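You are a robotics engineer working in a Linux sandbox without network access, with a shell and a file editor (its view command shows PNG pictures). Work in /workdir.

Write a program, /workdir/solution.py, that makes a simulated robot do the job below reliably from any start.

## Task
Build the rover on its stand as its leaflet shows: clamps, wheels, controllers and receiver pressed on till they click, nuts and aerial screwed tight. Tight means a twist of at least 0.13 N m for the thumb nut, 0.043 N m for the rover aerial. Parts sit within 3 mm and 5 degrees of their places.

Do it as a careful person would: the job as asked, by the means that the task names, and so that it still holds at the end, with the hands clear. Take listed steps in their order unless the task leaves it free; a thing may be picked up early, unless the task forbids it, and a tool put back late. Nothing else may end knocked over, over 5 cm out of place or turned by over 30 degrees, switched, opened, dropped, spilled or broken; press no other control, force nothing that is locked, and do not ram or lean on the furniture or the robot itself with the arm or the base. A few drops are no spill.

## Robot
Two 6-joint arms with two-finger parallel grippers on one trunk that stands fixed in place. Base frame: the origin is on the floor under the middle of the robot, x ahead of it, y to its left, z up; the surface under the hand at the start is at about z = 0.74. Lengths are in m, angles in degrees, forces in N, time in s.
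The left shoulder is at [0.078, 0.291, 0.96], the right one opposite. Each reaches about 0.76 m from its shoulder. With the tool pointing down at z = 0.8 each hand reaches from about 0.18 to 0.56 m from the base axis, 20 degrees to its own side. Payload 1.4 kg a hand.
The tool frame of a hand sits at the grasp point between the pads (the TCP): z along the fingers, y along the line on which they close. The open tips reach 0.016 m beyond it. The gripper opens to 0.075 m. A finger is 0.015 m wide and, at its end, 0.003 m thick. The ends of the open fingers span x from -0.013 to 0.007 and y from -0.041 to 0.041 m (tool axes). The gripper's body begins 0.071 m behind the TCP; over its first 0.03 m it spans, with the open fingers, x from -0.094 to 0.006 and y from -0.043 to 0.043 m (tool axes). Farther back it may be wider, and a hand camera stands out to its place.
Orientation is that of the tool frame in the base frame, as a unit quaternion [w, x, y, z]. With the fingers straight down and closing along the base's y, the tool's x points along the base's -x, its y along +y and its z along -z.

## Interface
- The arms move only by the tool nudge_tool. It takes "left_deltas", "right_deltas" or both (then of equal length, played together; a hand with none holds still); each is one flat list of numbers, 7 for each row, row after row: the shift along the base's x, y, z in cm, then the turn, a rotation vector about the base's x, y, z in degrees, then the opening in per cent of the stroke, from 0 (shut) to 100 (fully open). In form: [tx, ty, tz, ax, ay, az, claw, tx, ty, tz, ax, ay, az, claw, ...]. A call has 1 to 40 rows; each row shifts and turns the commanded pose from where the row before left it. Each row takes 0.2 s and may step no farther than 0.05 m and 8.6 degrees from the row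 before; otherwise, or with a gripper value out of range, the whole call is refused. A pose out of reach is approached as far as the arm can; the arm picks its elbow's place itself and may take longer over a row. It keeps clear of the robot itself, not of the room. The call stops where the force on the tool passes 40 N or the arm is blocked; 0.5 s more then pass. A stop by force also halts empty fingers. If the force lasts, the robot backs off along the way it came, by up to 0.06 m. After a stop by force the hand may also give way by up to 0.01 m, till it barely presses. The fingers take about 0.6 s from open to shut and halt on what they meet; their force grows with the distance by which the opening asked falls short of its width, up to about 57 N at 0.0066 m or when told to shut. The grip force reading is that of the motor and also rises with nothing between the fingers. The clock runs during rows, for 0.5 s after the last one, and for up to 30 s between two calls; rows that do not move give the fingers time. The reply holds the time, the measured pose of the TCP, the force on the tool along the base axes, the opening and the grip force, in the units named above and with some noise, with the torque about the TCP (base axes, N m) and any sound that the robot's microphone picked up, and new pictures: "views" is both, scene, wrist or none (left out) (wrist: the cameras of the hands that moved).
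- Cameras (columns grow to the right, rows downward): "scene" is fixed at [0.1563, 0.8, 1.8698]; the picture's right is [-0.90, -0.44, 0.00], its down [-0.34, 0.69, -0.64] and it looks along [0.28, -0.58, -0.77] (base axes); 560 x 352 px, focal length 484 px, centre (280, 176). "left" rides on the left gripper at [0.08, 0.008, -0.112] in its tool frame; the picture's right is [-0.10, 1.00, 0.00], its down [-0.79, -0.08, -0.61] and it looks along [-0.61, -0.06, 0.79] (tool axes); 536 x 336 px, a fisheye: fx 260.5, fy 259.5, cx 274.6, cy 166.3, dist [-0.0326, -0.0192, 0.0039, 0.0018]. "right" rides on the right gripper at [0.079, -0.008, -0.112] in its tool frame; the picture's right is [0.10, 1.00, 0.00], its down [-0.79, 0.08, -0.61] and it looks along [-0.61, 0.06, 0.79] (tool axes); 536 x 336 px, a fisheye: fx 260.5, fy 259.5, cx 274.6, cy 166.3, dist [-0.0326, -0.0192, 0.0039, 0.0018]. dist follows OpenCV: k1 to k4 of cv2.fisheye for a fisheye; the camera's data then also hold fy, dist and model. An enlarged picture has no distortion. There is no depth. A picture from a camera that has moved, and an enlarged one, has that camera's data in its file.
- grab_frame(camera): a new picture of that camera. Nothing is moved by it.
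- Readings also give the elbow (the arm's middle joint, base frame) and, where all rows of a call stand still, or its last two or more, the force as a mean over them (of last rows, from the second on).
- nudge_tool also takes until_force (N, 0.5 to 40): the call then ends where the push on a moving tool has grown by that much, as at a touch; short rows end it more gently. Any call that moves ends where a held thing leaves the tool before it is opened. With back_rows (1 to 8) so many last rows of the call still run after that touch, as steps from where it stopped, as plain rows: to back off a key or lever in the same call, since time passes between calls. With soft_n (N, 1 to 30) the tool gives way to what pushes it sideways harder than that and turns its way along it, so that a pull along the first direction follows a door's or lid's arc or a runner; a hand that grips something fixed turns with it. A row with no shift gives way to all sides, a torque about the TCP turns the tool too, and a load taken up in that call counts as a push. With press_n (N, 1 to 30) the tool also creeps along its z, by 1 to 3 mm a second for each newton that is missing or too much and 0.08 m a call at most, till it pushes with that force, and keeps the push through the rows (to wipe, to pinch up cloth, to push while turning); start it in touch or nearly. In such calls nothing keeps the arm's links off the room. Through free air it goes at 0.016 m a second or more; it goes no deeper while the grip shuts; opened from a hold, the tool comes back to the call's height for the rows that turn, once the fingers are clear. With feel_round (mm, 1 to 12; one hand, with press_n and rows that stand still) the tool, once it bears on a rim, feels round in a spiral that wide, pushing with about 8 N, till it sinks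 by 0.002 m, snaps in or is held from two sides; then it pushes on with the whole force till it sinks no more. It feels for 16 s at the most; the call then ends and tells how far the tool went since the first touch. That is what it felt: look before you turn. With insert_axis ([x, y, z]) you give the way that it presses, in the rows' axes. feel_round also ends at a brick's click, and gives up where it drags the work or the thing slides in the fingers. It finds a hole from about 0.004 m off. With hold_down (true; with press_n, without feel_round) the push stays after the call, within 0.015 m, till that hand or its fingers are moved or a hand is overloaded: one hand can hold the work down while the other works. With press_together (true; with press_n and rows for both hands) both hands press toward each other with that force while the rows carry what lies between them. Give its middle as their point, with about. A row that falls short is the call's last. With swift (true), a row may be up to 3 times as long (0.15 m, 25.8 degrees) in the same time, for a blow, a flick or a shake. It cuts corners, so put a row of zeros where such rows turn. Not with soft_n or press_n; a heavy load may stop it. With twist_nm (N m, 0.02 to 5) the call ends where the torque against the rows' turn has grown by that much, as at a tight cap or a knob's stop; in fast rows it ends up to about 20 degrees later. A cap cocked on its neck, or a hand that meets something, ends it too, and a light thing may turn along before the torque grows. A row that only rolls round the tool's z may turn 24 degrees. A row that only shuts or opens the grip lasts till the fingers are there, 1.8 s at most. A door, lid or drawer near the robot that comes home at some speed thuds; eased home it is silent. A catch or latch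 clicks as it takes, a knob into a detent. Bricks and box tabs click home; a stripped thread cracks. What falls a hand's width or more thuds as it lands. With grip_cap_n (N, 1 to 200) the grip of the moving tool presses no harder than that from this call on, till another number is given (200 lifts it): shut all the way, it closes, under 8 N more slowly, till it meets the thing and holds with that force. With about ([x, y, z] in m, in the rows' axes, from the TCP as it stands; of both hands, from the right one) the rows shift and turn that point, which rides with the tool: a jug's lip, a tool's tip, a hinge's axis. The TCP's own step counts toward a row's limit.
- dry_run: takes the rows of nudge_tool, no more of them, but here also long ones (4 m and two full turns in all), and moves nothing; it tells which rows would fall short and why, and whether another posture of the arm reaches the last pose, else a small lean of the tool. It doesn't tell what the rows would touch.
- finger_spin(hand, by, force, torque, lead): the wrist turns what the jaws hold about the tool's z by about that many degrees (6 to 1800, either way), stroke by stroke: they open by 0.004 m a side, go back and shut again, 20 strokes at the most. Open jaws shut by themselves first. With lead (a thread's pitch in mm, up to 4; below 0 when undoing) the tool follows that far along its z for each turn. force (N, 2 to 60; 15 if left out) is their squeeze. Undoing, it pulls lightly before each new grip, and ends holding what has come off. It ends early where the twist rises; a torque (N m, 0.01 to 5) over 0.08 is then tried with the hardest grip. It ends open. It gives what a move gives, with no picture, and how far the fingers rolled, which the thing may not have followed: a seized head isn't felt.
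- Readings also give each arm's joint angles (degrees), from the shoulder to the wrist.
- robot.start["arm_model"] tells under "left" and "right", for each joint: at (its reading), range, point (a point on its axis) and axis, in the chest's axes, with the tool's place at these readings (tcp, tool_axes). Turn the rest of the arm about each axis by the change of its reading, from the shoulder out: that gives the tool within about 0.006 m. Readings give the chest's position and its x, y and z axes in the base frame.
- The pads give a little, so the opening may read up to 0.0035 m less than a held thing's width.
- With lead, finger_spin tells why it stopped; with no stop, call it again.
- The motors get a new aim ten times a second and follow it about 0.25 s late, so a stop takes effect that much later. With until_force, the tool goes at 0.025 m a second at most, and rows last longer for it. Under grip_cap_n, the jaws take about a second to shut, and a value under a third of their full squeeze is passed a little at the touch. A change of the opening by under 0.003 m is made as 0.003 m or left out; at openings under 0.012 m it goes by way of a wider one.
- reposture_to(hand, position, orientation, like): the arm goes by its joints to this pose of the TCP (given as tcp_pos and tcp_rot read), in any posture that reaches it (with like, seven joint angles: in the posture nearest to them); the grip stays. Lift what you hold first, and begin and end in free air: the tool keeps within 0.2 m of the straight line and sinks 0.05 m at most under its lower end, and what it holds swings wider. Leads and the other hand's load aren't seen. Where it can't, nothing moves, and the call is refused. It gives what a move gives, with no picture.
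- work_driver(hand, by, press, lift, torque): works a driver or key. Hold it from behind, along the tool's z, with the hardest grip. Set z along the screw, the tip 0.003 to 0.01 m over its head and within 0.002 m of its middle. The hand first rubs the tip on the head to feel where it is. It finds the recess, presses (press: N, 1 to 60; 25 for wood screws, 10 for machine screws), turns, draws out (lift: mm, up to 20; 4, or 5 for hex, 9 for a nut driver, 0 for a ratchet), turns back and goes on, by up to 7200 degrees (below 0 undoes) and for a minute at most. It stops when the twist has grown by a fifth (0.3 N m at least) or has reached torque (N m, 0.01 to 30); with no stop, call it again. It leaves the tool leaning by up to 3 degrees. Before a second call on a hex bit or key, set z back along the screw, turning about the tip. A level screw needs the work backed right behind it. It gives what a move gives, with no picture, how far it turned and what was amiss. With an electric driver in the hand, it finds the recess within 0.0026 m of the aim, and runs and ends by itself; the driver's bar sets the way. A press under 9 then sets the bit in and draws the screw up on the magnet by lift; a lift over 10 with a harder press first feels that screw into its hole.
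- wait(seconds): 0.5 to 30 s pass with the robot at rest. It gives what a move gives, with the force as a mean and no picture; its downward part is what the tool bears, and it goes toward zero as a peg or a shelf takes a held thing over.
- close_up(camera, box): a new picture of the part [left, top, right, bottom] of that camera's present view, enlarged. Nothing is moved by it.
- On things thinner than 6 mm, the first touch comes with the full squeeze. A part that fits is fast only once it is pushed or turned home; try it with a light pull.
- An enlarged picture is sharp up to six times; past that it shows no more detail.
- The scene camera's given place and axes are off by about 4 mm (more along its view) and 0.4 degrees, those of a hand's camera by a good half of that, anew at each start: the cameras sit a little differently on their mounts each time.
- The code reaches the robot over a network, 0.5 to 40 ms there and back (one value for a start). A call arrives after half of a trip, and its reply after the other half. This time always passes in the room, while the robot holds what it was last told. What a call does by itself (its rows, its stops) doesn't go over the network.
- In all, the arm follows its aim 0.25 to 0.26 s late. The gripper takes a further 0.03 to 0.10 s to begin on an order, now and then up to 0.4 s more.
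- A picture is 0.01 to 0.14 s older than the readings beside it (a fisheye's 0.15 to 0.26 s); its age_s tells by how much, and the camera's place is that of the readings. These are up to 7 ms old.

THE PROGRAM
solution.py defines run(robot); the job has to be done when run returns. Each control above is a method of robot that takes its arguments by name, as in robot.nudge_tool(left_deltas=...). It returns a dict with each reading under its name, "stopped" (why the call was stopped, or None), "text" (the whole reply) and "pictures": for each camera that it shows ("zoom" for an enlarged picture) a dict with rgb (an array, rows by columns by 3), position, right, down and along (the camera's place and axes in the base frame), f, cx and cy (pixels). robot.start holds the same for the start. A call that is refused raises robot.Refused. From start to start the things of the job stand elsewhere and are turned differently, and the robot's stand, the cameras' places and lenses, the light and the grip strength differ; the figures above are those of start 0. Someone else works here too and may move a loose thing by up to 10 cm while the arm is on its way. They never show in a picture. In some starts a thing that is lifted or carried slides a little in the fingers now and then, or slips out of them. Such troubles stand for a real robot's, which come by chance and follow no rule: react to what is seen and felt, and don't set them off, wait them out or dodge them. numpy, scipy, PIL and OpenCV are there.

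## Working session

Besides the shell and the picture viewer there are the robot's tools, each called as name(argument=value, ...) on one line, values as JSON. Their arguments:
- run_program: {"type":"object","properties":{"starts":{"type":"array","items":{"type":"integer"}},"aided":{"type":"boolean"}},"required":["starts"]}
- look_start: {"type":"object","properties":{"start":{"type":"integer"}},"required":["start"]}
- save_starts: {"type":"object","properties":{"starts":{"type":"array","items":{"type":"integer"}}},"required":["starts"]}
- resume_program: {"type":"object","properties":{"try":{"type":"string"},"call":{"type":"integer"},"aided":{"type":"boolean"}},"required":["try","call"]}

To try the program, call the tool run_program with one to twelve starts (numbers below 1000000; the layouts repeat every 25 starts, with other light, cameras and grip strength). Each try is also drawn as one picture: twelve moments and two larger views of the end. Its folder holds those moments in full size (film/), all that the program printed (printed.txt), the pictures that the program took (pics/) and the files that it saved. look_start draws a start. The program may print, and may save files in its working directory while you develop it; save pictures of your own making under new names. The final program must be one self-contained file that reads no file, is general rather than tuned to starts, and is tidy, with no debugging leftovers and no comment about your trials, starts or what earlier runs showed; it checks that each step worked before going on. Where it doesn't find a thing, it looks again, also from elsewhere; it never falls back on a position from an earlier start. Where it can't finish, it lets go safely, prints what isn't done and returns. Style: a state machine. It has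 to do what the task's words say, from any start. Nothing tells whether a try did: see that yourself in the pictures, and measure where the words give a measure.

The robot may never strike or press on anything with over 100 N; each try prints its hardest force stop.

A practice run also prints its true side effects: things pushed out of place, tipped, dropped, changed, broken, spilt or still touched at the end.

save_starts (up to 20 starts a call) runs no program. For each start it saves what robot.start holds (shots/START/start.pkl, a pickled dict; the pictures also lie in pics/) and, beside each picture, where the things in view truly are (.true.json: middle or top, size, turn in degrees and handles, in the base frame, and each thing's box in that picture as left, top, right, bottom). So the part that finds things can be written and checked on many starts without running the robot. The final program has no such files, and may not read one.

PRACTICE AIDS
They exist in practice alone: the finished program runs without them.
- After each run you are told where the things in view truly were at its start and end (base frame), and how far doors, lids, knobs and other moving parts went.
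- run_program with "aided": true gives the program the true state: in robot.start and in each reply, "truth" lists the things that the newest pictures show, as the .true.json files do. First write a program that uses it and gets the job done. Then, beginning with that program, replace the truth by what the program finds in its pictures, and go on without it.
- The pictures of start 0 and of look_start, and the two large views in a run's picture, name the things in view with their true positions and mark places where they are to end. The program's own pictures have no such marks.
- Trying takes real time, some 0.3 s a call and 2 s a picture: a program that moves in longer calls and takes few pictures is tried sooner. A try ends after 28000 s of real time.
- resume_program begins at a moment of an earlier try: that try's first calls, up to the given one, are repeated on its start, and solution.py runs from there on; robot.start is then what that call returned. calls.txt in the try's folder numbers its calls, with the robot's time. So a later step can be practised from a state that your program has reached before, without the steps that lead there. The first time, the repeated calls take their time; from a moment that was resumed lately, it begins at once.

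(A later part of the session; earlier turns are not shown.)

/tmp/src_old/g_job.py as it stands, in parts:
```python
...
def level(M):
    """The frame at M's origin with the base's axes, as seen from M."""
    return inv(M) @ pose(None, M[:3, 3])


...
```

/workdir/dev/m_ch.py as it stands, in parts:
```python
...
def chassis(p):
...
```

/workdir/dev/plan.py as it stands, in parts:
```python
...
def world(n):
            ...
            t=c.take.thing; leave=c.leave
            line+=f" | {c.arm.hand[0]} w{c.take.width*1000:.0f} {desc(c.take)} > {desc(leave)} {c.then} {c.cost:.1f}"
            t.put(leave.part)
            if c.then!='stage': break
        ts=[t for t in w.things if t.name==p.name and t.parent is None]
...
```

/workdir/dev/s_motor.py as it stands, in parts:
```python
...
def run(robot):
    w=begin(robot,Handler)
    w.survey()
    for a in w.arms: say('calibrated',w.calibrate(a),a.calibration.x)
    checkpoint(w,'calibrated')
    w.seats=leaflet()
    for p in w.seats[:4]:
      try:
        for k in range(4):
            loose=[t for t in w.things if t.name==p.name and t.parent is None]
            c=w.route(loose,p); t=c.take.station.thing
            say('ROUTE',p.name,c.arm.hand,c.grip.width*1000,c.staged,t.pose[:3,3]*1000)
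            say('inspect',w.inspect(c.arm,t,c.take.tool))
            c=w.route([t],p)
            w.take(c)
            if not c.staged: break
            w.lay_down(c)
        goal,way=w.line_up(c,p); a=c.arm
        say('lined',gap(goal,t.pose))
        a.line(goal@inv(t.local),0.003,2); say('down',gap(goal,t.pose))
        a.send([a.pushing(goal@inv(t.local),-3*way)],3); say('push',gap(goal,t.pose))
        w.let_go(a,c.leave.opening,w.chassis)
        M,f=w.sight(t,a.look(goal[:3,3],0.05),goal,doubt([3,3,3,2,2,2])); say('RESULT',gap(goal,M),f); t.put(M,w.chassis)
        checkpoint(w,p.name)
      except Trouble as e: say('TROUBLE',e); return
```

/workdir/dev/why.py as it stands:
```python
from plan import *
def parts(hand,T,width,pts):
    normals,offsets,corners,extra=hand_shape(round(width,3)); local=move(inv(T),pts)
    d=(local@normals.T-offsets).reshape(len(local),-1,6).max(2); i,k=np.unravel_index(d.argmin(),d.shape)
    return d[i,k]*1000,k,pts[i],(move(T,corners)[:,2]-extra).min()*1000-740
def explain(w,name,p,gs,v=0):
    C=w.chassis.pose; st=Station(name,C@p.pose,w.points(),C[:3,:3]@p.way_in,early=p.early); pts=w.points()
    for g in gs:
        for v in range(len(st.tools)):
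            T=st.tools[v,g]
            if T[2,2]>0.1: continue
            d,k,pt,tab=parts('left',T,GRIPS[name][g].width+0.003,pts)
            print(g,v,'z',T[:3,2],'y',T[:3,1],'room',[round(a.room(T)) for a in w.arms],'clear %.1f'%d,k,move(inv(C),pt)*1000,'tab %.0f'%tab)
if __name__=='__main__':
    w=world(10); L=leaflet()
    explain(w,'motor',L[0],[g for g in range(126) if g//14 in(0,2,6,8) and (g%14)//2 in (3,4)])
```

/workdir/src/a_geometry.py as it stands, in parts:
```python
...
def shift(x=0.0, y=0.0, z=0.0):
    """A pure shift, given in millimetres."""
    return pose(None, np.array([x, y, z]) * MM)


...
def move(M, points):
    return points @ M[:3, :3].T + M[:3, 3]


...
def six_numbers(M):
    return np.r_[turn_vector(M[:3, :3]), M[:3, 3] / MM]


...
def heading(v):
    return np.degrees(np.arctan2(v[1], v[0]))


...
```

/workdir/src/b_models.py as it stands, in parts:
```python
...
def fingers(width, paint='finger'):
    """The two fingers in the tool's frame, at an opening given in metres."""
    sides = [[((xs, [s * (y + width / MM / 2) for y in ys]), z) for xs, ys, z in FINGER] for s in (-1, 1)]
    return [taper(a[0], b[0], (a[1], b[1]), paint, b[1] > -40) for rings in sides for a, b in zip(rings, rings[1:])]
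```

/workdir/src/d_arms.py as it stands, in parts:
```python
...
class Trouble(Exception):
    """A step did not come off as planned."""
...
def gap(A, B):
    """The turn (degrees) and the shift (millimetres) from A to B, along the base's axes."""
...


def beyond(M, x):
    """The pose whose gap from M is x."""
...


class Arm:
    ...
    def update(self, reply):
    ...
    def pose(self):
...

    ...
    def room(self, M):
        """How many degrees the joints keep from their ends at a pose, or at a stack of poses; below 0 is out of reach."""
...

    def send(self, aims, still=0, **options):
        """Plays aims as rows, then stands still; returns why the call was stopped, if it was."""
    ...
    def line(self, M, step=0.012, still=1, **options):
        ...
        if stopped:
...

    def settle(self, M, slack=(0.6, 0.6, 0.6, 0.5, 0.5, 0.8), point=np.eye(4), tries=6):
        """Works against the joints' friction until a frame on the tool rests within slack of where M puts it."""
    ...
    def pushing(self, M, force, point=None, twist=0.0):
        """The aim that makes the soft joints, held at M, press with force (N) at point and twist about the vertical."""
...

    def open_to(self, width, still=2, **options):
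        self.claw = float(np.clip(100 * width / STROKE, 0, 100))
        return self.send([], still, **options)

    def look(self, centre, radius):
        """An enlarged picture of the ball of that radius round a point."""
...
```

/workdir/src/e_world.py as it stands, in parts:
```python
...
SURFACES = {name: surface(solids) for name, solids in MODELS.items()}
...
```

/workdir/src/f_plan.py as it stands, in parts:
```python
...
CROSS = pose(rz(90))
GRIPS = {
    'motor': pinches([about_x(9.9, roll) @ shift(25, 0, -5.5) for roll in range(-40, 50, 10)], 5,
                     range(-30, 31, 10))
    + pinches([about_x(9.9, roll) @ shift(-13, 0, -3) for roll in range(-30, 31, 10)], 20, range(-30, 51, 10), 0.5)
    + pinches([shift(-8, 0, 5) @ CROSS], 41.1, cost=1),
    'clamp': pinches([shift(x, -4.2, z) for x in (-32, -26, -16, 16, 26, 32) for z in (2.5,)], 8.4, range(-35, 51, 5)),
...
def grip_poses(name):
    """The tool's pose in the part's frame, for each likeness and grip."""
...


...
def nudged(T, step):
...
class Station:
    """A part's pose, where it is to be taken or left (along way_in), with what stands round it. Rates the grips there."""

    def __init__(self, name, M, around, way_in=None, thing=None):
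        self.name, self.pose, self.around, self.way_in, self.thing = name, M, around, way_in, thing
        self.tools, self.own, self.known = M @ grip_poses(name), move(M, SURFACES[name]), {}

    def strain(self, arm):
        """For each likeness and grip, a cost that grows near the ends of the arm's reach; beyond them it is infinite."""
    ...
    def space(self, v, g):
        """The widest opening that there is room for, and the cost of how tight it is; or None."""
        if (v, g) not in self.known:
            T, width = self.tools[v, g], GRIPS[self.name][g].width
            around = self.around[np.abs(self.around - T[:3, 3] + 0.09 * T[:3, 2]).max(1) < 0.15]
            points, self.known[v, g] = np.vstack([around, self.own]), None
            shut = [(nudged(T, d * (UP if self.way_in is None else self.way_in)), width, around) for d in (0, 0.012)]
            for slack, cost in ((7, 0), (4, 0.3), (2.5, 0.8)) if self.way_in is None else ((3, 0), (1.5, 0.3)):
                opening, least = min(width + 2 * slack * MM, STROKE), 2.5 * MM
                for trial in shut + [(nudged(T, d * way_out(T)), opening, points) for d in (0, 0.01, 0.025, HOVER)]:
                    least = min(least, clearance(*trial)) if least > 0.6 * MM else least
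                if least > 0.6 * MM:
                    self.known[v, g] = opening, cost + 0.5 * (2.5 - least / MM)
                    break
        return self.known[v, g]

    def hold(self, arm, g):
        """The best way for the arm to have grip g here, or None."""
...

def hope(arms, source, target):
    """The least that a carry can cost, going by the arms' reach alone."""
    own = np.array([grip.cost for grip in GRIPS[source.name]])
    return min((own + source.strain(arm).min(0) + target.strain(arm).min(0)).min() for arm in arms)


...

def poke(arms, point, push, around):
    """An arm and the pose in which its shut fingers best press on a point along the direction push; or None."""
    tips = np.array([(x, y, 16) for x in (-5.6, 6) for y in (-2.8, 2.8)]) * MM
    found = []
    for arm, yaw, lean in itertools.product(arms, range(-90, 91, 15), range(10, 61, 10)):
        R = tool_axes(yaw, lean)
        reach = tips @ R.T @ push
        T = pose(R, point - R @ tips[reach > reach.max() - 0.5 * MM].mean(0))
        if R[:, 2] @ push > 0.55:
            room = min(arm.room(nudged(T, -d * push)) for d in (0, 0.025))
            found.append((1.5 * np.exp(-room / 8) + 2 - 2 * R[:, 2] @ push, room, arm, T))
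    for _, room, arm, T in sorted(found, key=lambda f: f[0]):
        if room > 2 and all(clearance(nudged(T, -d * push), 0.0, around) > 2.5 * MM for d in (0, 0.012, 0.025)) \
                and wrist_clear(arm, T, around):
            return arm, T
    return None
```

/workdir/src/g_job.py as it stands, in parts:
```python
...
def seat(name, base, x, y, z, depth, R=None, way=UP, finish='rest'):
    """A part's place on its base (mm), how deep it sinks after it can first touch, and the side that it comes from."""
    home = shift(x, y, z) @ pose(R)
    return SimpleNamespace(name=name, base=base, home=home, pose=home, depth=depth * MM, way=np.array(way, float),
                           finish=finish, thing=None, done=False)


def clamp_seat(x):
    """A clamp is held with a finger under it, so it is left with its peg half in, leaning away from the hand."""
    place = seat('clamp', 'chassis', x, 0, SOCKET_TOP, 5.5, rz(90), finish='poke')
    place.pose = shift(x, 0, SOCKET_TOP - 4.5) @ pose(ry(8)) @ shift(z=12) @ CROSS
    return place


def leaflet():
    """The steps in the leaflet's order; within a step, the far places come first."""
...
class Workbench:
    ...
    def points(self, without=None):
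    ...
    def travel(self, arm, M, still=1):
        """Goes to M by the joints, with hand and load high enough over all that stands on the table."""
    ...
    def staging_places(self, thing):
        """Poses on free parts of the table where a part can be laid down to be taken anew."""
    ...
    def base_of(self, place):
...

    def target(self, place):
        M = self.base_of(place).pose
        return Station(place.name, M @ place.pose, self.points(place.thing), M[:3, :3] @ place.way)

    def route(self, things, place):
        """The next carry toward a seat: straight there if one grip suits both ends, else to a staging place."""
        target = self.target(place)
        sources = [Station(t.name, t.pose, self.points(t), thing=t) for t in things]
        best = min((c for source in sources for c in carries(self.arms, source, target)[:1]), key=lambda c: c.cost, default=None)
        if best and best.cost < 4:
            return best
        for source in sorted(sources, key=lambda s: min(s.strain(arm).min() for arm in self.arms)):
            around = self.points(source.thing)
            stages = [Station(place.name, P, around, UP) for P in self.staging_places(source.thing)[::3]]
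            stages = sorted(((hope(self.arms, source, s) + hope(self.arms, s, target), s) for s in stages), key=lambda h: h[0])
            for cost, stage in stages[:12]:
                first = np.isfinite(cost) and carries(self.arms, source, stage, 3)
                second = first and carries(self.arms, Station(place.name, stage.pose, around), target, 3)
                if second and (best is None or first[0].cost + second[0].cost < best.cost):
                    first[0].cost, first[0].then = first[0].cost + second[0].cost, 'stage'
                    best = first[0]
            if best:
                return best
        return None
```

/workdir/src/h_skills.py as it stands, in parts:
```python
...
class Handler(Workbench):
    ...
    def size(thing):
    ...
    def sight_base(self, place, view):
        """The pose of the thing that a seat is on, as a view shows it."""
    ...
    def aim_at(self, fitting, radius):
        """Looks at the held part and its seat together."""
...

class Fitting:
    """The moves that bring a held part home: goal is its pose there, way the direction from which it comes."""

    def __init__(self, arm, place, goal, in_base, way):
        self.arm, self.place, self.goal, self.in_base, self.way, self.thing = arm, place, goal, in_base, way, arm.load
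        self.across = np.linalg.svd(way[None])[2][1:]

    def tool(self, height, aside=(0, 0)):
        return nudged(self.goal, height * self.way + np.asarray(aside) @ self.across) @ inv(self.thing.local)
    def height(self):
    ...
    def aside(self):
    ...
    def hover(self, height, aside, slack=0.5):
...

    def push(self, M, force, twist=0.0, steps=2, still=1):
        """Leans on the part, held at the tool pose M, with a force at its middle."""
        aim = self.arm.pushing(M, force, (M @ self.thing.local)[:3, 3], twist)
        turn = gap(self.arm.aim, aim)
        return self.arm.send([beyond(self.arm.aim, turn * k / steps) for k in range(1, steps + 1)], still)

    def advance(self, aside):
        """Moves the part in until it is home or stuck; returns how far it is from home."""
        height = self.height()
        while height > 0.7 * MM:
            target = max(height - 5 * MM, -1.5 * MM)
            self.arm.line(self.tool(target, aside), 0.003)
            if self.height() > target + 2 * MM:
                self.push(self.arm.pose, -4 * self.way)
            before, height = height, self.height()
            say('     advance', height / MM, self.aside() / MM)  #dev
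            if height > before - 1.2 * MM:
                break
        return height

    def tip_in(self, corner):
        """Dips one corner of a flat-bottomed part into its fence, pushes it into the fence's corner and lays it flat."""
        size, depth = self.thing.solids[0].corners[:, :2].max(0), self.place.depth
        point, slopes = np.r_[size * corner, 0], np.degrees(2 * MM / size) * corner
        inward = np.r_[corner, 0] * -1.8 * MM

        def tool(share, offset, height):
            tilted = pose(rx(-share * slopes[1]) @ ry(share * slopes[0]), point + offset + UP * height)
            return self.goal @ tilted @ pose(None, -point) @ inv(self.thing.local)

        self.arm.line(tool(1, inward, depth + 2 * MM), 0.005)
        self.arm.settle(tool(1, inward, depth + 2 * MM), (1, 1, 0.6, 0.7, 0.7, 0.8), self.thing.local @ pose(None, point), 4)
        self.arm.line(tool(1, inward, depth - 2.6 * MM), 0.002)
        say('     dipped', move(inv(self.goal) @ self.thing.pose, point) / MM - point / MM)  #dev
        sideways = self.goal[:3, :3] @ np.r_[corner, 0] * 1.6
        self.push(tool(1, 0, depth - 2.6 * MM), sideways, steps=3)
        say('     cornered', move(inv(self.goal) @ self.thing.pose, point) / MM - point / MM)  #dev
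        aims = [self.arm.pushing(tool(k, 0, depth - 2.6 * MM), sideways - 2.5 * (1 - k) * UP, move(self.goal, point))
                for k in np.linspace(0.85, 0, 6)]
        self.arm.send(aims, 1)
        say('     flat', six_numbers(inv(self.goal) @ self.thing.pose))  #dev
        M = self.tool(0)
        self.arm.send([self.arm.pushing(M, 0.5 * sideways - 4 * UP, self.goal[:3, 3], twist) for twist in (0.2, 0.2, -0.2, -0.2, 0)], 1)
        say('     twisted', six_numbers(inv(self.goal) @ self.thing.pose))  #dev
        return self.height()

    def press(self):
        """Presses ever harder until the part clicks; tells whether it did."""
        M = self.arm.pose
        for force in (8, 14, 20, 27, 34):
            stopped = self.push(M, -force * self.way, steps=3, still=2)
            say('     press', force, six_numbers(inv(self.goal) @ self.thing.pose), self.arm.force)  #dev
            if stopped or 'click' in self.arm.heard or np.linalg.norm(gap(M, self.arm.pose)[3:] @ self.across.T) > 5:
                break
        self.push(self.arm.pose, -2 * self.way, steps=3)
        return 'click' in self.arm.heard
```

```bash
cd /workdir/dev; ls /tmp/world*.pkl; cat > w4.py <<'EOF'
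from why2 import *
for n in (3,4,5,8,9,10):
  w=world(n); L=leaflet()
  for p in L[:4]: [t for t in w.things if t.name==p.name and t.parent is None][0].put(w.chassis.pose@p.pose,w.chassis)
  C=w.chassis.pose; print('start',n,C[:2,3]*1000,heading(C[:,0]))
  pts=w.points()
  for X in (AXLE,-AXLE):
    for tilt,side,depth in ((8,0,4.5),(8,4,4.5),(8,-4,4.5),(12,0,3),(12,4,3),(12,-4,3),(5,4,4),(5,-4,4),(0,0,4)):
        P=shift(X,0,SOCKET_TOP-depth)@pose(ry(tilt)@rx(side))@shift(z=12)@CROSS
        st=Station('clamp',C@P,pts,UP)
        hs=[(h.cost,a.hand[0],g,round(heading(h.tool[:,2])),round(a.room(h.tool))) for a in w.arms for g in range(len(GRIPS['clamp'])) for h in [st.hold(a,g)] if h]
        print('  ',X,tilt,side,depth,len(hs),[(round(float(h[0]),1),)+h[1:] for h in sorted(hs)[:3]])
EOF
python w4.py
```

```text
/tmp/world10.pkl
/tmp/world3.pkl
/tmp/world4.pkl
/tmp/world5.pkl
/tmp/world8.pkl
/tmp/world9.pkl
start 3 [543.78  35.81] -0.26786731623259796
   62.1 8 0 4.5 0 []
   62.1 8 4 4.5 0 []
   62.1 8 -4 4.5 2 [(1.1, 'r', 1, 35, 23), (1.5, 'r', 3, 30, 22)]
   62.1 12 0 3 3 [(0.9, 'r', 1, 35, 24), (1.1, 'r', 37, 35, 23), (1.1, 'r', 3, 30, 23)]
   62.1 12 4 3 0 []
   62.1 12 -4 3 3 [(0.1, 'r', 37, 36, 27), (0.1, 'r', 1, 36, 27), (0.1, 'r', 3, 30, 27)]
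   62.1 5 4 4 0 []
   62.1 5 -4 4 0 []
   62.1 0 0 4 0 []
   -62.1 8 0 4.5 121 [(0.8, 'r', 164, 15, 18), (0.8, 'l', 15, 0, 19), (0.8, 'l', 51, 0, 18)]
   -62.1 8 4 4.5 70 [(0.2, 'r', 200, 15, 18), (0.3, 'r', 164, 15, 17), (0.3, 'r', 162, 10, 18)]
   -62.1 8 -4 4.5 99 [(0.2, 'l', 51, 0, 18), (0.2, 'r', 14, 0, 20), (0.2, 'l', 15, 0, 20)]
   -62.1 12 0 3 165 [(0.1, 'l', 193, 5, 22), (0.1, 'l', 157, 5, 23), (0.1, 'l', 89, -5, 20)]
   -62.1 12 4 3 154 [(0.1, 'l', 191, 10, 25), (0.1, 'l', 157, 5, 22), (0.1, 'l', 193, 5, 21)]
   -62.1 12 -4 3 171 [(0.1, 'l', 89, -5, 20), (0.1, 'r', 54, 10, 22), (0.1, 'r', 18, 10, 22)]
   -62.1 5 4 4 58 [(0.3, 'r', 197, -5, 15), (0.3, 'r', 162, 10, 16), (0.3, 'r', 161, -5, 13)]
   -62.1 5 -4 4 77 [(0.2, 'l', 83, 10, 21), (0.2, 'l', 49, 5, 17), (0.2, 'l', 13, 5, 18)]
   -62.1 0 0 4 22 [(1.3, 'r', 8, -15, 13), (1.4, 'r', 122, 0, 12), (1.5, 'r', 10, -10, 10)]
start 4 [553.98  19.26] 0.11083980652275105
   62.1 8 0 4.5 0 []
   62.1 8 4 4.5 2 [(1.1, 'l', 180, -35, 22), (1.5, 'l', 182, -30, 20)]
   62.1 8 -4 4.5 2 [(1.1, 'r', 1, 35, 24), (1.4, 'r', 3, 30, 22)]
   62.1 12 0 3 6 [(0.9, 'r', 1, 36, 24), (0.9, 'l', 180, -35, 23), (1.1, 'r', 37, 36, 24)]
   62.1 12 4 3 3 [(0.1, 'l', 144, -36, 28), (0.1, 'l', 180, -36, 28), (0.1, 'l', 182, -31, 26)]
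   62.1 12 -4 3 3 [(0.1, 'r', 37, 36, 28), (0.1, 'r', 1, 36, 28), (0.1, 'r', 3, 31, 28)]
   62.1 5 4 4 0 []
   62.1 5 -4 4 0 []
   62.1 0 0 4 0 []
   -62.1 8 0 4.5 133 [(0.8, 'r', 162, 10, 20), (0.8, 'r', 12, -5, 22), (0.8, 'l', 17, -5, 19)]
   -62.1 8 4 4.5 83 [(0.2, 'r', 162, 10, 19), (0.2, 'r', 198, 10, 20), (0.2, 'r', 160, 5, 20)]
   -62.1 8 -4 4.5 98 [(0.2, 'l', 17, -5, 19), (0.2, 'r', 12, -5, 22), (0.2, 'l', 51, 0, 22)]
   -62.1 12 0 3 178 [(0.1, 'l', 193, 5, 26), (0.1, 'l', 159, 0, 22), (0.1, 'l', 157, 5, 25)]
   -62.1 12 4 3 170 [(0.1, 'l', 193, 5, 26), (0.1, 'l', 157, 5, 25), (0.1, 'l', 191, 10, 25)]
   -62.1 12 -4 3 182 [(0.1, 'r', 16, 5, 23), (0.1, 'r', 52, 5, 24), (0.1, 'r', 14, 0, 23)]
   -62.1 5 4 4 70 [(0.2, 'r', 160, 5, 18), (0.2, 'r', 196, 5, 19), (0.2, 'r', 120, -5, 19)]
   -62.1 5 -4 4 75 [(0.2, 'l', 85, 5, 20), (0.2, 'l', 15, 0, 17), (0.2, 'l', 83, 10, 21)]
   -62.1 0 0 4 21 [(1.4, 'r', 8, -15, 11), (1.6, 'r', 203, -20, 7), (1.6, 'r', 122, 0, 10)]
start 5 [ 559.13 -164.73] -0.04382878047628377
   62.1 8 0 4.5 0 []
   62.1 8 4 4.5 4 [(1.0, 'l', 180, -35, 27), (1.1, 'r', 180, -35, 20), (1.3, 'l', 182, -30, 27)]
   62.1 8 -4 4.5 2 [(1.1, 'r', 1, 35, 23), (1.5, 'r', 3, 30, 19)]
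   62.1 12 0 3 9 [(0.8, 'l', 180, -36, 21), (0.9, 'r', 1, 36, 24), (0.9, 'r', 180, -36, 20)]
   62.1 12 4 3 6 [(0.1, 'l', 180, -36, 25), (0.1, 'l', 144, -36, 25), (0.1, 'l', 182, -31, 24)]
   62.1 12 -4 3 3 [(0.1, 'r', 1, 36, 29), (0.1, 'r', 37, 36, 29), (0.1, 'r', 3, 31, 26)]
   62.1 5 4 4 0 []
   62.1 5 -4 4 0 []
   62.1 0 0 4 0 []
   -62.1 8 0 4.5 115 [(0.9, 'l', 194, 0, 16), (0.9, 'l', 158, 0, 16), (0.9, 'l', 65, -35, 17)]
   -62.1 8 4 4.5 117 [(0.1, 'r', 186, -20, 22), (0.1, 'r', 150, -20, 20), (0.1, 'l', 190, -10, 22)]
   -62.1 8 -4 4.5 45 [(0.3, 'l', 29, -35, 17), (0.3, 'l', 27, -30, 16), (0.3, 'l', 31, -40, 18)]
   -62.1 12 0 3 139 [(0.1, 'r', 188, -15, 22), (0.1, 'r', 152, -15, 21), (0.2, 'l', 207, -31, 20)]
   -62.1 12 4 3 149 [(0.1, 'r', 150, -21, 28), (0.1, 'r', 188, -15, 25), (0.1, 'r', 186, -21, 28)]
   -62.1 12 -4 3 109 [(0.2, 'l', 65, -35, 18), (0.3, 'l', 29, -35, 17), (0.3, 'l', 63, -30, 16)]
   -62.1 5 4 4 112 [(0.2, 'l', 156, -5, 20), (0.2, 'l', 120, -5, 19), (0.2, 'l', 205, -25, 18)]
   -62.1 5 -4 4 39 [(0.3, 'l', 65, -35, 17), (0.3, 'l', 29, -35, 17), (0.3, 'l', 63, -30, 16)]
   -62.1 0 0 4 44 [(0.8, 'l', 63, -30, 16), (0.9, 'l', 91, -10, 12), (1.0, 'l', 61, -25, 14)]
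start 8 [ 599.51 -111.41] -0.39017322564315743
   62.1 8 0 4.5 0 []
   62.1 8 4 4.5 3 [(0.9, 'l', 180, -36, 28), (1.2, 'l', 182, -31, 28), (1.5, 'r', 182, -31, 12)]
   62.1 8 -4 4.5 2 [(1.0, 'r', 1, 35, 30), (1.3, 'r', 3, 30, 27)]
   62.1 12 0 3 6 [(0.8, 'l', 180, -36, 23), (1.0, 'l', 144, -36, 23), (1.0, 'r', 1, 35, 27)]
   62.1 12 4 3 4 [(0.1, 'l', 180, -36, 26), (0.1, 'l', 144, -36, 26), (0.1, 'l', 182, -31, 26)]
   62.1 12 -4 3 3 [(0.0, 'r', 1, 35, 32), (0.0, 'r', 37, 35, 32), (0.1, 'r', 3, 30, 31)]
   62.1 5 4 4 0 []
   62.1 5 -4 4 0 []
   62.1 0 0 4 0 []
   -62.1 8 0 4.5 160 [(0.8, 'l', 63, -31, 23), (0.8, 'l', 61, -26, 22), (0.8, 'l', 59, -21, 21)]
   -62.1 8 4 4.5 148 [(0.1, 'r', 152, -16, 28), (0.1, 'r', 188, -16, 29), (0.1, 'r', 190, -10, 23)]
   -62.1 8 -4 4.5 80 [(0.1, 'l', 27, -30, 23), (0.1, 'l', 25, -25, 22), (0.2, 'l', 23, -20, 20)]
   -62.1 12 0 3 192 [(0.0, 'r', 154, -11, 30), (0.0, 'r', 190, -11, 31), (0.0, 'r', 188, -16, 31)]
   -62.1 12 4 3 195 [(0.0, 'r', 118, -11, 30), (0.0, 'r', 116, -16, 32), (0.0, 'r', 154, -11, 32)]
   -62.1 12 -4 3 177 [(0.1, 'l', 65, -36, 25), (0.1, 'l', 29, -36, 25), (0.1, 'l', 63, -31, 24)]
   -62.1 5 4 4 137 [(0.1, 'r', 188, -15, 22), (0.1, 'r', 152, -15, 21), (0.1, 'l', 162, 10, 24)]
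   -62.1 5 -4 4 71 [(0.1, 'l', 12, -5, 19), (0.1, 'l', 61, -25, 22), (0.2, 'l', 25, -25, 21)]
   -62.1 0 0 4 6 [(1.1, 'l', 17, -5, 17), (1.4, 'l', 51, 0, 17), (1.5, 'l', 15, 0, 17)]
start 9 [ 600.52 -127.57] -0.20525189745943573
   62.1 8 0 4.5 0 []
   62.1 8 4 4.5 3 [(0.9, 'l', 180, -36, 28), (1.3, 'l', 182, -31, 28), (1.3, 'r', 182, -31, 21)]
   62.1 8 -4 4.5 2 [(1.0, 'r', 1, 35, 30), (1.3, 'r', 3, 30, 27)]
   62.1 12 0 3 6 [(0.8, 'l', 180, -36, 22), (1.0, 'r', 37, 35, 28), (1.0, 'l', 144, -36, 22)]
   62.1 12 4 3 4 [(0.1, 'l', 180, -36, 26), (0.1, 'l', 144, -36, 26), (0.1, 'l', 182, -31, 26)]
   62.1 12 -4 3 3 [(0.0, 'r', 1, 36, 33), (0.0, 'r', 37, 36, 32), (0.0, 'r', 3, 31, 32)]
   62.1 5 4 4 0 []
   62.1 5 -4 4 0 []
   62.1 0 0 4 0 []
   -62.1 8 0 4.5 151 [(0.8, 'l', 63, -30, 22), (0.8, 'l', 61, -25, 21), (0.8, 'l', 65, -35, 24)]
   -62.1 8 4 4.5 145 [(0.1, 'r', 188, -15, 26), (0.1, 'r', 152, -15, 25), (0.1, 'l', 194, 0, 23)]
   -62.1 8 -4 4.5 70 [(0.1, 'l', 27, -30, 22), (0.1, 'l', 29, -35, 23), (0.2, 'l', 25, -25, 21)]
   -62.1 12 0 3 182 [(0.0, 'r', 188, -16, 32), (0.1, 'r', 190, -10, 28), (0.1, 'r', 152, -16, 32)]
   -62.1 12 4 3 188 [(0.0, 'r', 116, -16, 33), (0.0, 'r', 190, -10, 30), (0.0, 'r', 152, -16, 33)]
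   -62.1 12 -4 3 164 [(0.1, 'l', 65, -35, 24), (0.1, 'l', 29, -35, 24), (0.1, 'l', 63, -30, 23)]
   -62.1 5 4 4 142 [(0.1, 'r', 150, -20, 24), (0.1, 'r', 186, -20, 25), (0.1, 'l', 160, 5, 24)]
   -62.1 5 -4 4 66 [(0.1, 'l', 27, -30, 22), (0.1, 'l', 12, -5, 19), (0.1, 'l', 63, -30, 22)]
   -62.1 0 0 4 14 [(1.1, 'l', 19, -10, 17), (1.2, 'l', 53, -5, 17), (1.2, 'l', 17, -5, 16)]
start 10 [561.   -65.88] 0.7089959737288276
   62.1 8 0 4.5 0 []
   62.1 8 4 4.5 3 [(1.0, 'l', 180, -35, 28), (1.3, 'l', 182, -30, 27), (1.4, 'r', 182, -30, 15)]
   62.1 8 -4 4.5 2 [(1.1, 'r', 1, 36, 22), (1.5, 'r', 3, 31, 20)]
   62.1 12 0 3 7 [(0.8, 'l', 180, -35, 23), (0.9, 'r', 1, 36, 24), (1.0, 'l', 144, -35, 23)]
   62.1 12 4 3 4 [(0.1, 'l', 180, -35, 27), (0.1, 'l', 144, -35, 27), (0.1, 'l', 182, -30, 26)]
   62.1 12 -4 3 3 [(0.1, 'r', 1, 37, 28), (0.1, 'r', 37, 37, 28), (0.1, 'r', 3, 31, 26)]
   62.1 5 4 4 0 []
   62.1 5 -4 4 0 []
   62.1 0 0 4 0 []
   -62.1 8 0 4.5 142 [(0.8, 'l', 59, -19, 20), (0.8, 'l', 12, -4, 19), (0.8, 'l', 160, 6, 17)]
   -62.1 8 4 4.5 124 [(0.1, 'r', 192, -4, 21), (0.1, 'r', 154, -9, 25), (0.1, 'r', 152, -14, 24)]
   -62.1 8 -4 4.5 75 [(0.2, 'l', 23, -19, 19), (0.2, 'l', 21, -14, 18), (0.3, 'l', 59, -19, 20)]
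   -62.1 12 0 3 182 [(0.1, 'r', 120, -4, 26), (0.1, 'r', 194, 1, 24), (0.1, 'r', 118, -10, 26)]
   -62.1 12 4 3 192 [(0.1, 'r', 158, 1, 23), (0.1, 'r', 120, -4, 27), (0.1, 'r', 194, 1, 24)]
   -62.1 12 -4 3 163 [(0.1, 'r', 10, -9, 21), (0.2, 'l', 97, -25, 21), (0.2, 'l', 61, -25, 21)]
   -62.1 5 4 4 104 [(0.1, 'r', 190, -9, 19), (0.1, 'r', 152, -14, 23), (0.1, 'r', 188, -14, 23)]
   -62.1 5 -4 4 67 [(0.2, 'l', 14, 1, 17), (0.2, 'l', 57, -14, 18), (0.3, 'l', 21, -14, 18)]
   -62.1 0 0 4 45 [(1.0, 'l', 91, -9, 14), (1.1, 'l', 191, 11, 18), (1.2, 'l', 53, -4, 17)]
```

```bash
cd /workdir; python - <<'EOF'
import re
p='src/g_job.py'; s=open(p).read()
s=s.replace("""    return SimpleNamespace(name=name, base=base, home=home, pose=home, depth=depth * MM,""","""    return SimpleNamespace(name=name, base=base, home=home, poses=[home], depth=depth * MM,""")
s=s.replace("""    place = seat('clamp', 'chassis', x, 0, SOCKET_TOP, 5.5, rz(90), finish='poke')
    place.pose = shift(x, 0, SOCKET_TOP - 4.5) @ pose(ry(8)) @ shift(z=12) @ CROSS
""","""    place = seat('clamp', 'chassis', x, 0, SOCKET_TOP, 5, rz(90), finish='poke')
    place.poses = [shift(x, 0, SOCKET_TOP - 3.8) @ pose(ry(10) @ rx(side)) @ shift(z=12) @ CROSS for side in (-4, 4)]
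""")
s=s.replace("""    def target(self, place):
        M = self.base_of(place).pose
        return Station(place.name, M @ place.pose, self.points(place.thing), M[:3, :3] @ place.way)
""","""    def targets(self, place):
        M = self.base_of(place).pose
        return [Station(place.name, M @ P, self.points(place.thing), M[:3, :3] @ place.way) for P in place.poses]
""")
a=s.index("    def route(self")
s=s[:a]+'''    def sources(self, things, skews):
        """The stations of loose parts; at a skew, the shutting fingers are left to turn the part by that much."""
        return [Station(t.name, t.pose @ level(t.pose) @ pose(rz(skew)) @ inv(level(t.pose)), self.points(t), thing=t,
                        skewed=skew != 0) for t in things for skew in skews]

    def by_stage(self, source, targets):
        """The best carry to a staging place from which the part can go to one of the targets."""
        around = self.points(source.thing)
        stages = [Station(source.name, P, around, UP) for P in self.staging_places(source.thing)[::3]]
        hopes = [(hope(self.arms, [source], [s]) + hope(self.arms, [s], targets), s) for s in stages]
        found = []
        for cost, stage in sorted(hopes, key=lambda h: h[0])[:12]:
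            first = np.isfinite(cost) and best_carry(self.arms, [source], [stage])
            second = first and best_carry(self.arms, [Station(source.name, stage.pose, around)], targets)
            if second:
                first.cost, first.staged = first.cost + second.cost, True
                found.append(first)
        return cheapest(found)

    def route(self, things, place):
        """The next carry toward a seat: straight there if one grip suits both ends, else to a staging place."""
        targets = self.targets(place)
        for skews in ((0,), (-15, 15), (-30, 30)):
            sources = self.sources(things, skews)
            best = best_carry(self.arms, sources, targets)
            if best and best.cost < 4:
                return best
            for source in sorted(sources, key=lambda s: min(s.strain(arm).min() for arm in self.arms)):
                best = cheapest([best, self.by_stage(source, targets)])
                if best:
                    return best
        return None
'''
open(p,'w').write(s)

p='src/f_plan.py'; s=open(p).read()
a=s.index("def hope("); b=s.index("def poke(")
s=s[:a]+'''def cheapest(options):
    return min((option for option in options if option), key=lambda option: option.cost, default=None)


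def hopes(arms, sources, targets):
    """For each way to pair them, the least that each grip can cost, going by the arms' reach alone."""
    own = np.array([grip.cost for grip in GRIPS[sources[0].name]])
    return [(own + source.strain(arm).min(0) + target.strain(arm).min(0), arm, source, target)
            for arm, source, target in itertools.product(arms, sources, targets)]


def hope(arms, sources, targets):
    return min(costs.min() for costs, *_ in hopes(arms, sources, targets))


def best_carry(arms, sources, targets):
    """The best way for one arm to carry a part from one of the sources to one of the targets, or None."""
    options = [(cost, g, *pair) for costs, *pair in hopes(arms, sources, targets) for g, cost in enumerate(costs)]
    best = None
    for least, g, arm, source, target in sorted(options, key=lambda option: option[0]):
        if least >= (best.cost - 0.1 if best else np.inf):
            break
        leave = target.hold(arm, g)
        take = leave and source.hold(arm, g)
        if take:
            cost = GRIPS[source.name][g].cost + take.cost + leave.cost
            best = cheapest([best, SimpleNamespace(arm=arm, take=take, leave=leave, cost=cost, staged=False)])
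    return best


'''+s[b:]
s=s.replace("""    def __init__(self, name, M, around, way_in=None, thing=None):
        self.name, self.pose, self.around, self.way_in, self.thing = name, M, around, way_in, thing
        self.tools, self.own, self.known = M @ grip_poses(name), move(M, SURFACES[name]), {}
""","""    def __init__(self, name, M, around, way_in=None, thing=None, skewed=False):
        self.name, self.pose, self.around, self.way_in, self.thing = name, M, around, way_in, thing
        self.tools, self.own, self.known = M @ grip_poses(name), move(thing.pose if thing else M, SURFACES[name]), {}
        self.slacks = ((3, 0), (1.5, 0.3)) if way_in is not None else ((14, 1), (9, 1.3)) if skewed else ((7, 0), (4, 0.3), (2.5, 0.8))
""")
s=s.replace("for slack, cost in ((7, 0), (4, 0.3), (2.5, 0.8)) if self.way_in is None else ((3, 0), (1.5, 0.3)):","for slack, cost in self.slacks:")
open(p,'w').write(s)
p='dev/plan.py'; s=open(p).read()
s=s.replace("{c.then}","{'stage' if c.staged else 'fit'}").replace("if c.then!='stage': break","if not c.staged: break")
open(p,'w').write(s)
EOF
cd dev; time python plan.py 3 9
```

```text
start 3 [543.78  35.81]
motor      1.5s  | l w5 lean 14 az -43 c0.2 > lean 14 az -46 c0.8 fit 1.2
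motor      1.2s  | r w5 lean 23 az  57 c0.8 > lean 22 az  64 c1.4 fit 2.5
motor      0.8s  | l w5 lean 10 az -93 c0.3 > lean 10 az -90 c0.9 fit 1.5
motor      0.8s  | l w5 lean 30 az -29 c1.7 > lean 30 az  -0 c0.4 fit 2.2
clamp     31.8s  | r w8 lean 46 az  83 c1.7 > lean 45 az -40 c0.2 stage 3.1 | r w8 lean 35 az -40 c0.1 > lean 80 az  35 c0.3 fit 0.9 poke left [ 0.45 -0.45 -0.77]
clamp      0.9s  | l w8 lean  5 az  20 c0.4 > lean 80 az  -5 c0.2 fit 0.7 poke left [ 0.24 -0.24 -0.94]
wheel      0.7s  | l w20 lean 30 az  23 c0.0 > lean 30 az  -0 c0.8 fit 1.0
wheel      0.4s  | r w20 lean 35 az  -2 c0.0 > lean 35 az  -0 c0.9 fit 1.1
wheel      0.3s  | l w20 lean 25 az  23 c0.0 > lean 25 az  -0 c0.8 fit 1.0
wheel      0.3s  | r w20 lean 15 az  -1 c0.0 > lean 15 az  -0 c0.9 fit 0.9
battery    1.4s  | r w35 lean 30 az  91 c0.0 > lean 30 az  -0 c0.4 fit 1.6
deck       0.1s  | r w52 lean 35 az -64 c0.4 > lean 35 az  -0 c0.1 fit 0.7
nut        0.0s  | l w20 lean 35 az -98 c0.0 > lean 35 az -30 c0.0 fit 0.2
nut        0.1s  | r w20 lean 45 az  -4 c0.0 > lean 45 az  75 c0.6 fit 0.9
controller 0.5s  | r w27 lean 45 az  55 c0.0 > lean 45 az  -0 c0.7 fit 1.0
controller12.3s  | l w20 lean 50 az -70 c1.0 > lean 50 az -90 c0.2 fit 1.8
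receiver   0.1s  | l w34 lean 10 az -10 c0.3 > lean 10 az  -0 c0.9 fit 1.3
aerial     0.1s  | l w12 lean 40 az  65 c0.4 > lean 40 az -30 c0.0 fit 0.6
start 9 [ 600.52 -127.57]
motor      1.1s  | l w5 lean 41 az -42 c1.7 > lean 41 az -16 c1.3 fit 3.3
motor      0.9s  | r w5 lean 20 az  23 c0.8 > lean 20 az  -0 c0.4 fit 1.4
motor      0.7s  | r w5 lean 30 az  12 c1.5 > lean 30 az  -0 c0.3 fit 2.0
motor      6.2s  | r w5 lean 22 az  26 c0.5 > lean 22 az  74 c0.6 stage 2.1 | r w5 lean 10 az  10 c0.4 > lean 10 az  -0 c0.4 fit 0.9
clamp      2.3s  | r w8 lean 35 az  60 c0.2 > lean 80 az  35 c0.2 fit 0.9 poke right [ 0.45  0.45 -0.77]
clamp      0.1s  | l w8 lean  5 az -93 c0.1 > lean 80 az   5 c0.2 fit 0.4 poke right [ 0.3   0.17 -0.94]
wheel      0.1s  | r w20 lean 50 az  -3 c0.1 > lean 50 az  -0 c0.9 fit 1.4
wheel      0.4s  | r w20 lean 35 az  -1 c0.0 > lean 35 az  -0 c0.9 fit 1.1
wheel      0.1s  | l w20 lean 40 az  -3 c0.0 > lean 40 az  -0 c0.9 fit 1.1
wheel      0.3s  | r w20 lean 15 az  -1 c0.0 > lean 15 az  -0 c0.8 fit 0.8
battery    1.5s  NONE[742.93 -39.71]
deck       0.1s  | r w52 lean 30 az   3 c0.4 > lean 30 az  -0 c0.0 fit 0.6
nut        0.0s  | r w20 lean 40 az -44 c0.0 > lean 40 az  15 c0.0 fit 0.3
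nut        0.0s  | l w20 lean 50 az  59 c0.0 > lean 50 az -45 c0.0 fit 0.4
controller 0.3s  | r w27 lean 35 az  18 c0.0 > lean 35 az  -0 c0.6 fit 0.8
controller 1.6s  NONE[735.23  71.36]
receiver   1.3s  | l w34 lean 15 az -24 c0.0 > lean 15 az -90 c0.0 stage 0.9 | r w34 lean 15 az  90 c0.0 > lean 15 az  -0 c0.9 fit 0.9
aerial     4.4s  NONE[654.26 306.25]
real	1m15.452s
user	1m55.366s
sys	0m0.168s
```

```bash
cd /workdir; python - <<'EOF'
p='src/d_arms.py'; s=open(p).read()
s=s.replace('''    def open_to(self, width''','''    def resync(self):
        """Sets the aim to the reading, after a call that has moved the aim by itself."""
        x, y, z, w = Rotation.from_matrix(self.read[:3, :3]).as_quat()
        self.aim = self.read
        self.update(self.robot.reposture_to(hand=self.hand, position=self.aim[:3, 3].tolist(), orientation=[w, x, y, z],
                                            like=np.insert(self.q, 2, 0).tolist()))

    def lean_on(self, M, force, point, twist=0.0, steps=2, still=1):
        """Leans, held at the tool pose M, with a force at a point."""
        way = gap(self.aim, self.pushing(M, force, point, twist))
        return self.send([beyond(self.aim, way * k / steps) for k in range(1, steps + 1)], still)

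    def press(self, M, point, way):
        """Presses against the direction way, ever harder, until something clicks; tells whether it did."""
        self.heard = ''
        for force in (4, 9, 14, 19, 24, 29, 34):
            stopped = self.lean_on(M, -force * way, point, steps=3, still=2)
            off = gap(M, self.pose)[3:]
            say('     press', force, gap(M, self.pose), self.force)  #dev
            if stopped or 'click' in self.heard or np.linalg.norm(np.cross(off, way)) > 6:
                break
        self.lean_on(M, -1.0 * way, point, steps=4)
        return 'click' in self.heard

    def open_to(self, width''')
open(p,'w').write(s)

p='src/h_skills.py'; s=open(p).read()
a=s.index("    def press(self):")
s=s[:a]+'''    def feel(self, force):
        """Lets the hand feel round on the rim for the opening."""
        self.arm.send([], 3, press_n=force, feel_round=3, insert_axis=(-self.way).tolist())
        say('     felt', self.arm.reply['text'])  #dev
        self.arm.resync()
        say('     resync', self.arm.reply['t'], self.height() / MM, self.aside() / MM, self.arm.force)  #dev
'''
a=s.index("    def push(self, M"); b=s.index("    def advance(")
s=s[:a]+'''    def push(self, M, force, steps=2):
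        self.arm.lean_on(M, force, (M @ self.thing.local)[:3, 3], steps=steps)

'''+s[b:]
s=s.replace('''class Fitting:''','''    def insert(self, fitting):
        """Sets the part into its seat; where it meets a rim, it is lifted and set down anew."""
        place, radius = fitting.place, 0.02 + self.size(fitting.thing)
        for method in METHODS[place.name]:
            say('   method', method)  #dev
            if method == 'tip':
                fitting.tip_in(fitting.far_corner())
            elif method == 'feel':
                fitting.feel(10)
            else:
                fitting.hover(place.depth + 1.5 * MM, (0, 0))
                say('     hover', fitting.height() / MM, fitting.aside() / MM)  #dev
                fitting.advance((0, 0))
            self.aim_at(fitting, radius)
            say('   INSERTED', method, fitting.height() / MM, fitting.aside() / MM, six_numbers(inv(fitting.goal) @ fitting.thing.pose))  #dev
            if fitting.height() < place.inside:
                return
        raise Trouble(f'the {place.name} does not go into its seat')

    def poke(self, place):
        """Presses a part home with the shut fingers."""
        thing, M = place.thing, self.base_of(place).pose
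        way, home = M[:3, :3] @ place.way, M @ place.home
        point = home[:3, 3] + way * (move(pose(home[:3, :3]), SURFACES[thing.name]) @ way).max()
        proud = (thing.pose - home)[:3, 3] @ way
        arm, tool = poke(self.arms, point, -way, self.points(thing)) or (None, None)
        if arm is None:
            raise Trouble(f'there is no room to press on the {thing.name}')
        arm.claw = 0.0
        self.travel(arm, nudged(tool, way * (proud + 0.015) + UP * 0.02), 2)
        self.sight_base(place, arm.look(point, 0.11))
        arm.line(nudged(tool, way * (proud + 0.003)), 0.006)
        arm.settle(nudged(tool, way * (proud + 0.003)), (2, 2, 2, 1.5, 1.5, 1.5), tries=3)
        arm.line(tool, 0.003)
        clicked = arm.press(tool, point, way)
        arm.line(nudged(tool, way * 0.012), 0.004, 0)
        arm.claw = 60.0
        arm.line(nudged(tool, way * 0.02 + UP * 0.025), still=2)
        return arm, clicked


METHODS = {name: ('plain', 'feel', 'plain', 'feel') for name in KINDS}


class Fitting:''')
s=s.replace('''    def tip_in(self''','''    def far_corner(self):
        """The corner of the part that lies farthest from the hand."""
        return np.sign((self.goal[:3, :3].T @ (self.arm.pose[:3, 2] + (0.01, 0.02, 0)))[:2])

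    def tip_in(self''')
s=s.replace("\n\n\n    def insert","\n\n    def insert")
open(p,'w').write(s)
p='src/g_job.py'; s=open(p).read()
s=s.replace("way=np.array(way, float),\n                           finish=finish,","way=np.array(way, float),\n                           inside=min(depth - 2, 5) * MM, finish=finish,")
open(p,'w').write(s)
EOF
sed -n 95,150p src/h_skills.py
```

```text
        thing = arm.load
        at = inv(thing.local) @ pose(None, PAD)
        M, found = self.sight(thing, view, thing.pose, doubt([0.7, 3, 0.7, 1, 0.5, 1], at), 15)
        if found < 0.45:
            M, found = self.sight(thing, view, thing.pose, doubt([2, 10, 2, 4, 1, 4], at), 50)
        if found > 0.35:
            thing.put(M, arm)
        return found > 0.35

    def let_go(self, arm, opening, parent=None):
        thing, arm.load = arm.load, None
        thing.put(thing.pose, parent)
        arm.send([arm.read], 1)
        arm.open_to(opening, 3)
        arm.line(nudged(arm.pose, 0.012 * way_out(arm.pose)), 0.004, 0)
        arm.line(nudged(arm.pose, (HOVER - 0.012) * way_out(arm.pose)), still=2)

    def lay_down(self, carry):
        arm, thing = carry.arm, carry.arm.load
        self.travel(arm, nudged(carry.leave.part @ inv(thing.local), UP * 0.04), 2)
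        self.feel_load(arm, arm.look(thing.pose[:3, 3], self.size(thing) + 0.01))
        tool = carry.leave.part @ inv(thing.local)
        arm.line(nudged(tool, -UP * MM), 0.008)
        arm.settle(nudged(tool, -UP * MM), (3, 3, 3, 3, 3, 1.5), tries=2)
        self.let_go(arm, carry.leave.opening)
        thing.spread = 3.0

    # ------------------------------------------------------------ fitting

    def sight_base(self, place, view):
        """The pose of the thing that a seat is on, as a view shows it."""
        base = self.base_of(place)
        if base is self.chassis:
            fit = self.sight_chassis(view.arm, view, 12)
            return base.pose if fit is None else view.pose @ fit.pose
        covariance = 2 * view.arm.calibration.doubt(view, base.pose) + doubt([0.2, 0.2, 0.3, 0.5, 0.5, 0.3])
        M, found = self.sight(base, view, base.pose, covariance, 12)
        return M if found > 0.4 else base.pose

    def aim_at(self, fitting, radius):
        """Looks at the held part and its seat together."""
        arm, place = fitting.arm, fitting.place
        view = arm.look(fitting.goal[:3, 3] + place.depth * fitting.way, radius)
        self.feel_load(arm, view)
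        fitting.goal = self.sight_base(place, view) @ fitting.in_base

    def line_up(self, arm, hold, place):
        """Brings the held part to just before its seat."""
        base = self.base_of(place).pose
        fitting = Fitting(arm, place, hold.part, inv(base) @ hold.part, base[:3, :3] @ place.way)
        self.travel(arm, nudged(fitting.tool(place.depth + 0.012), 0.02 * UP), 2)
        self.aim_at(fitting, 0.11)
        arm.line(fitting.tool(place.depth + 0.005), 0.008, 2)
        self.aim_at(fitting, 0.02 + self.size(arm.load))
        return fitting
```

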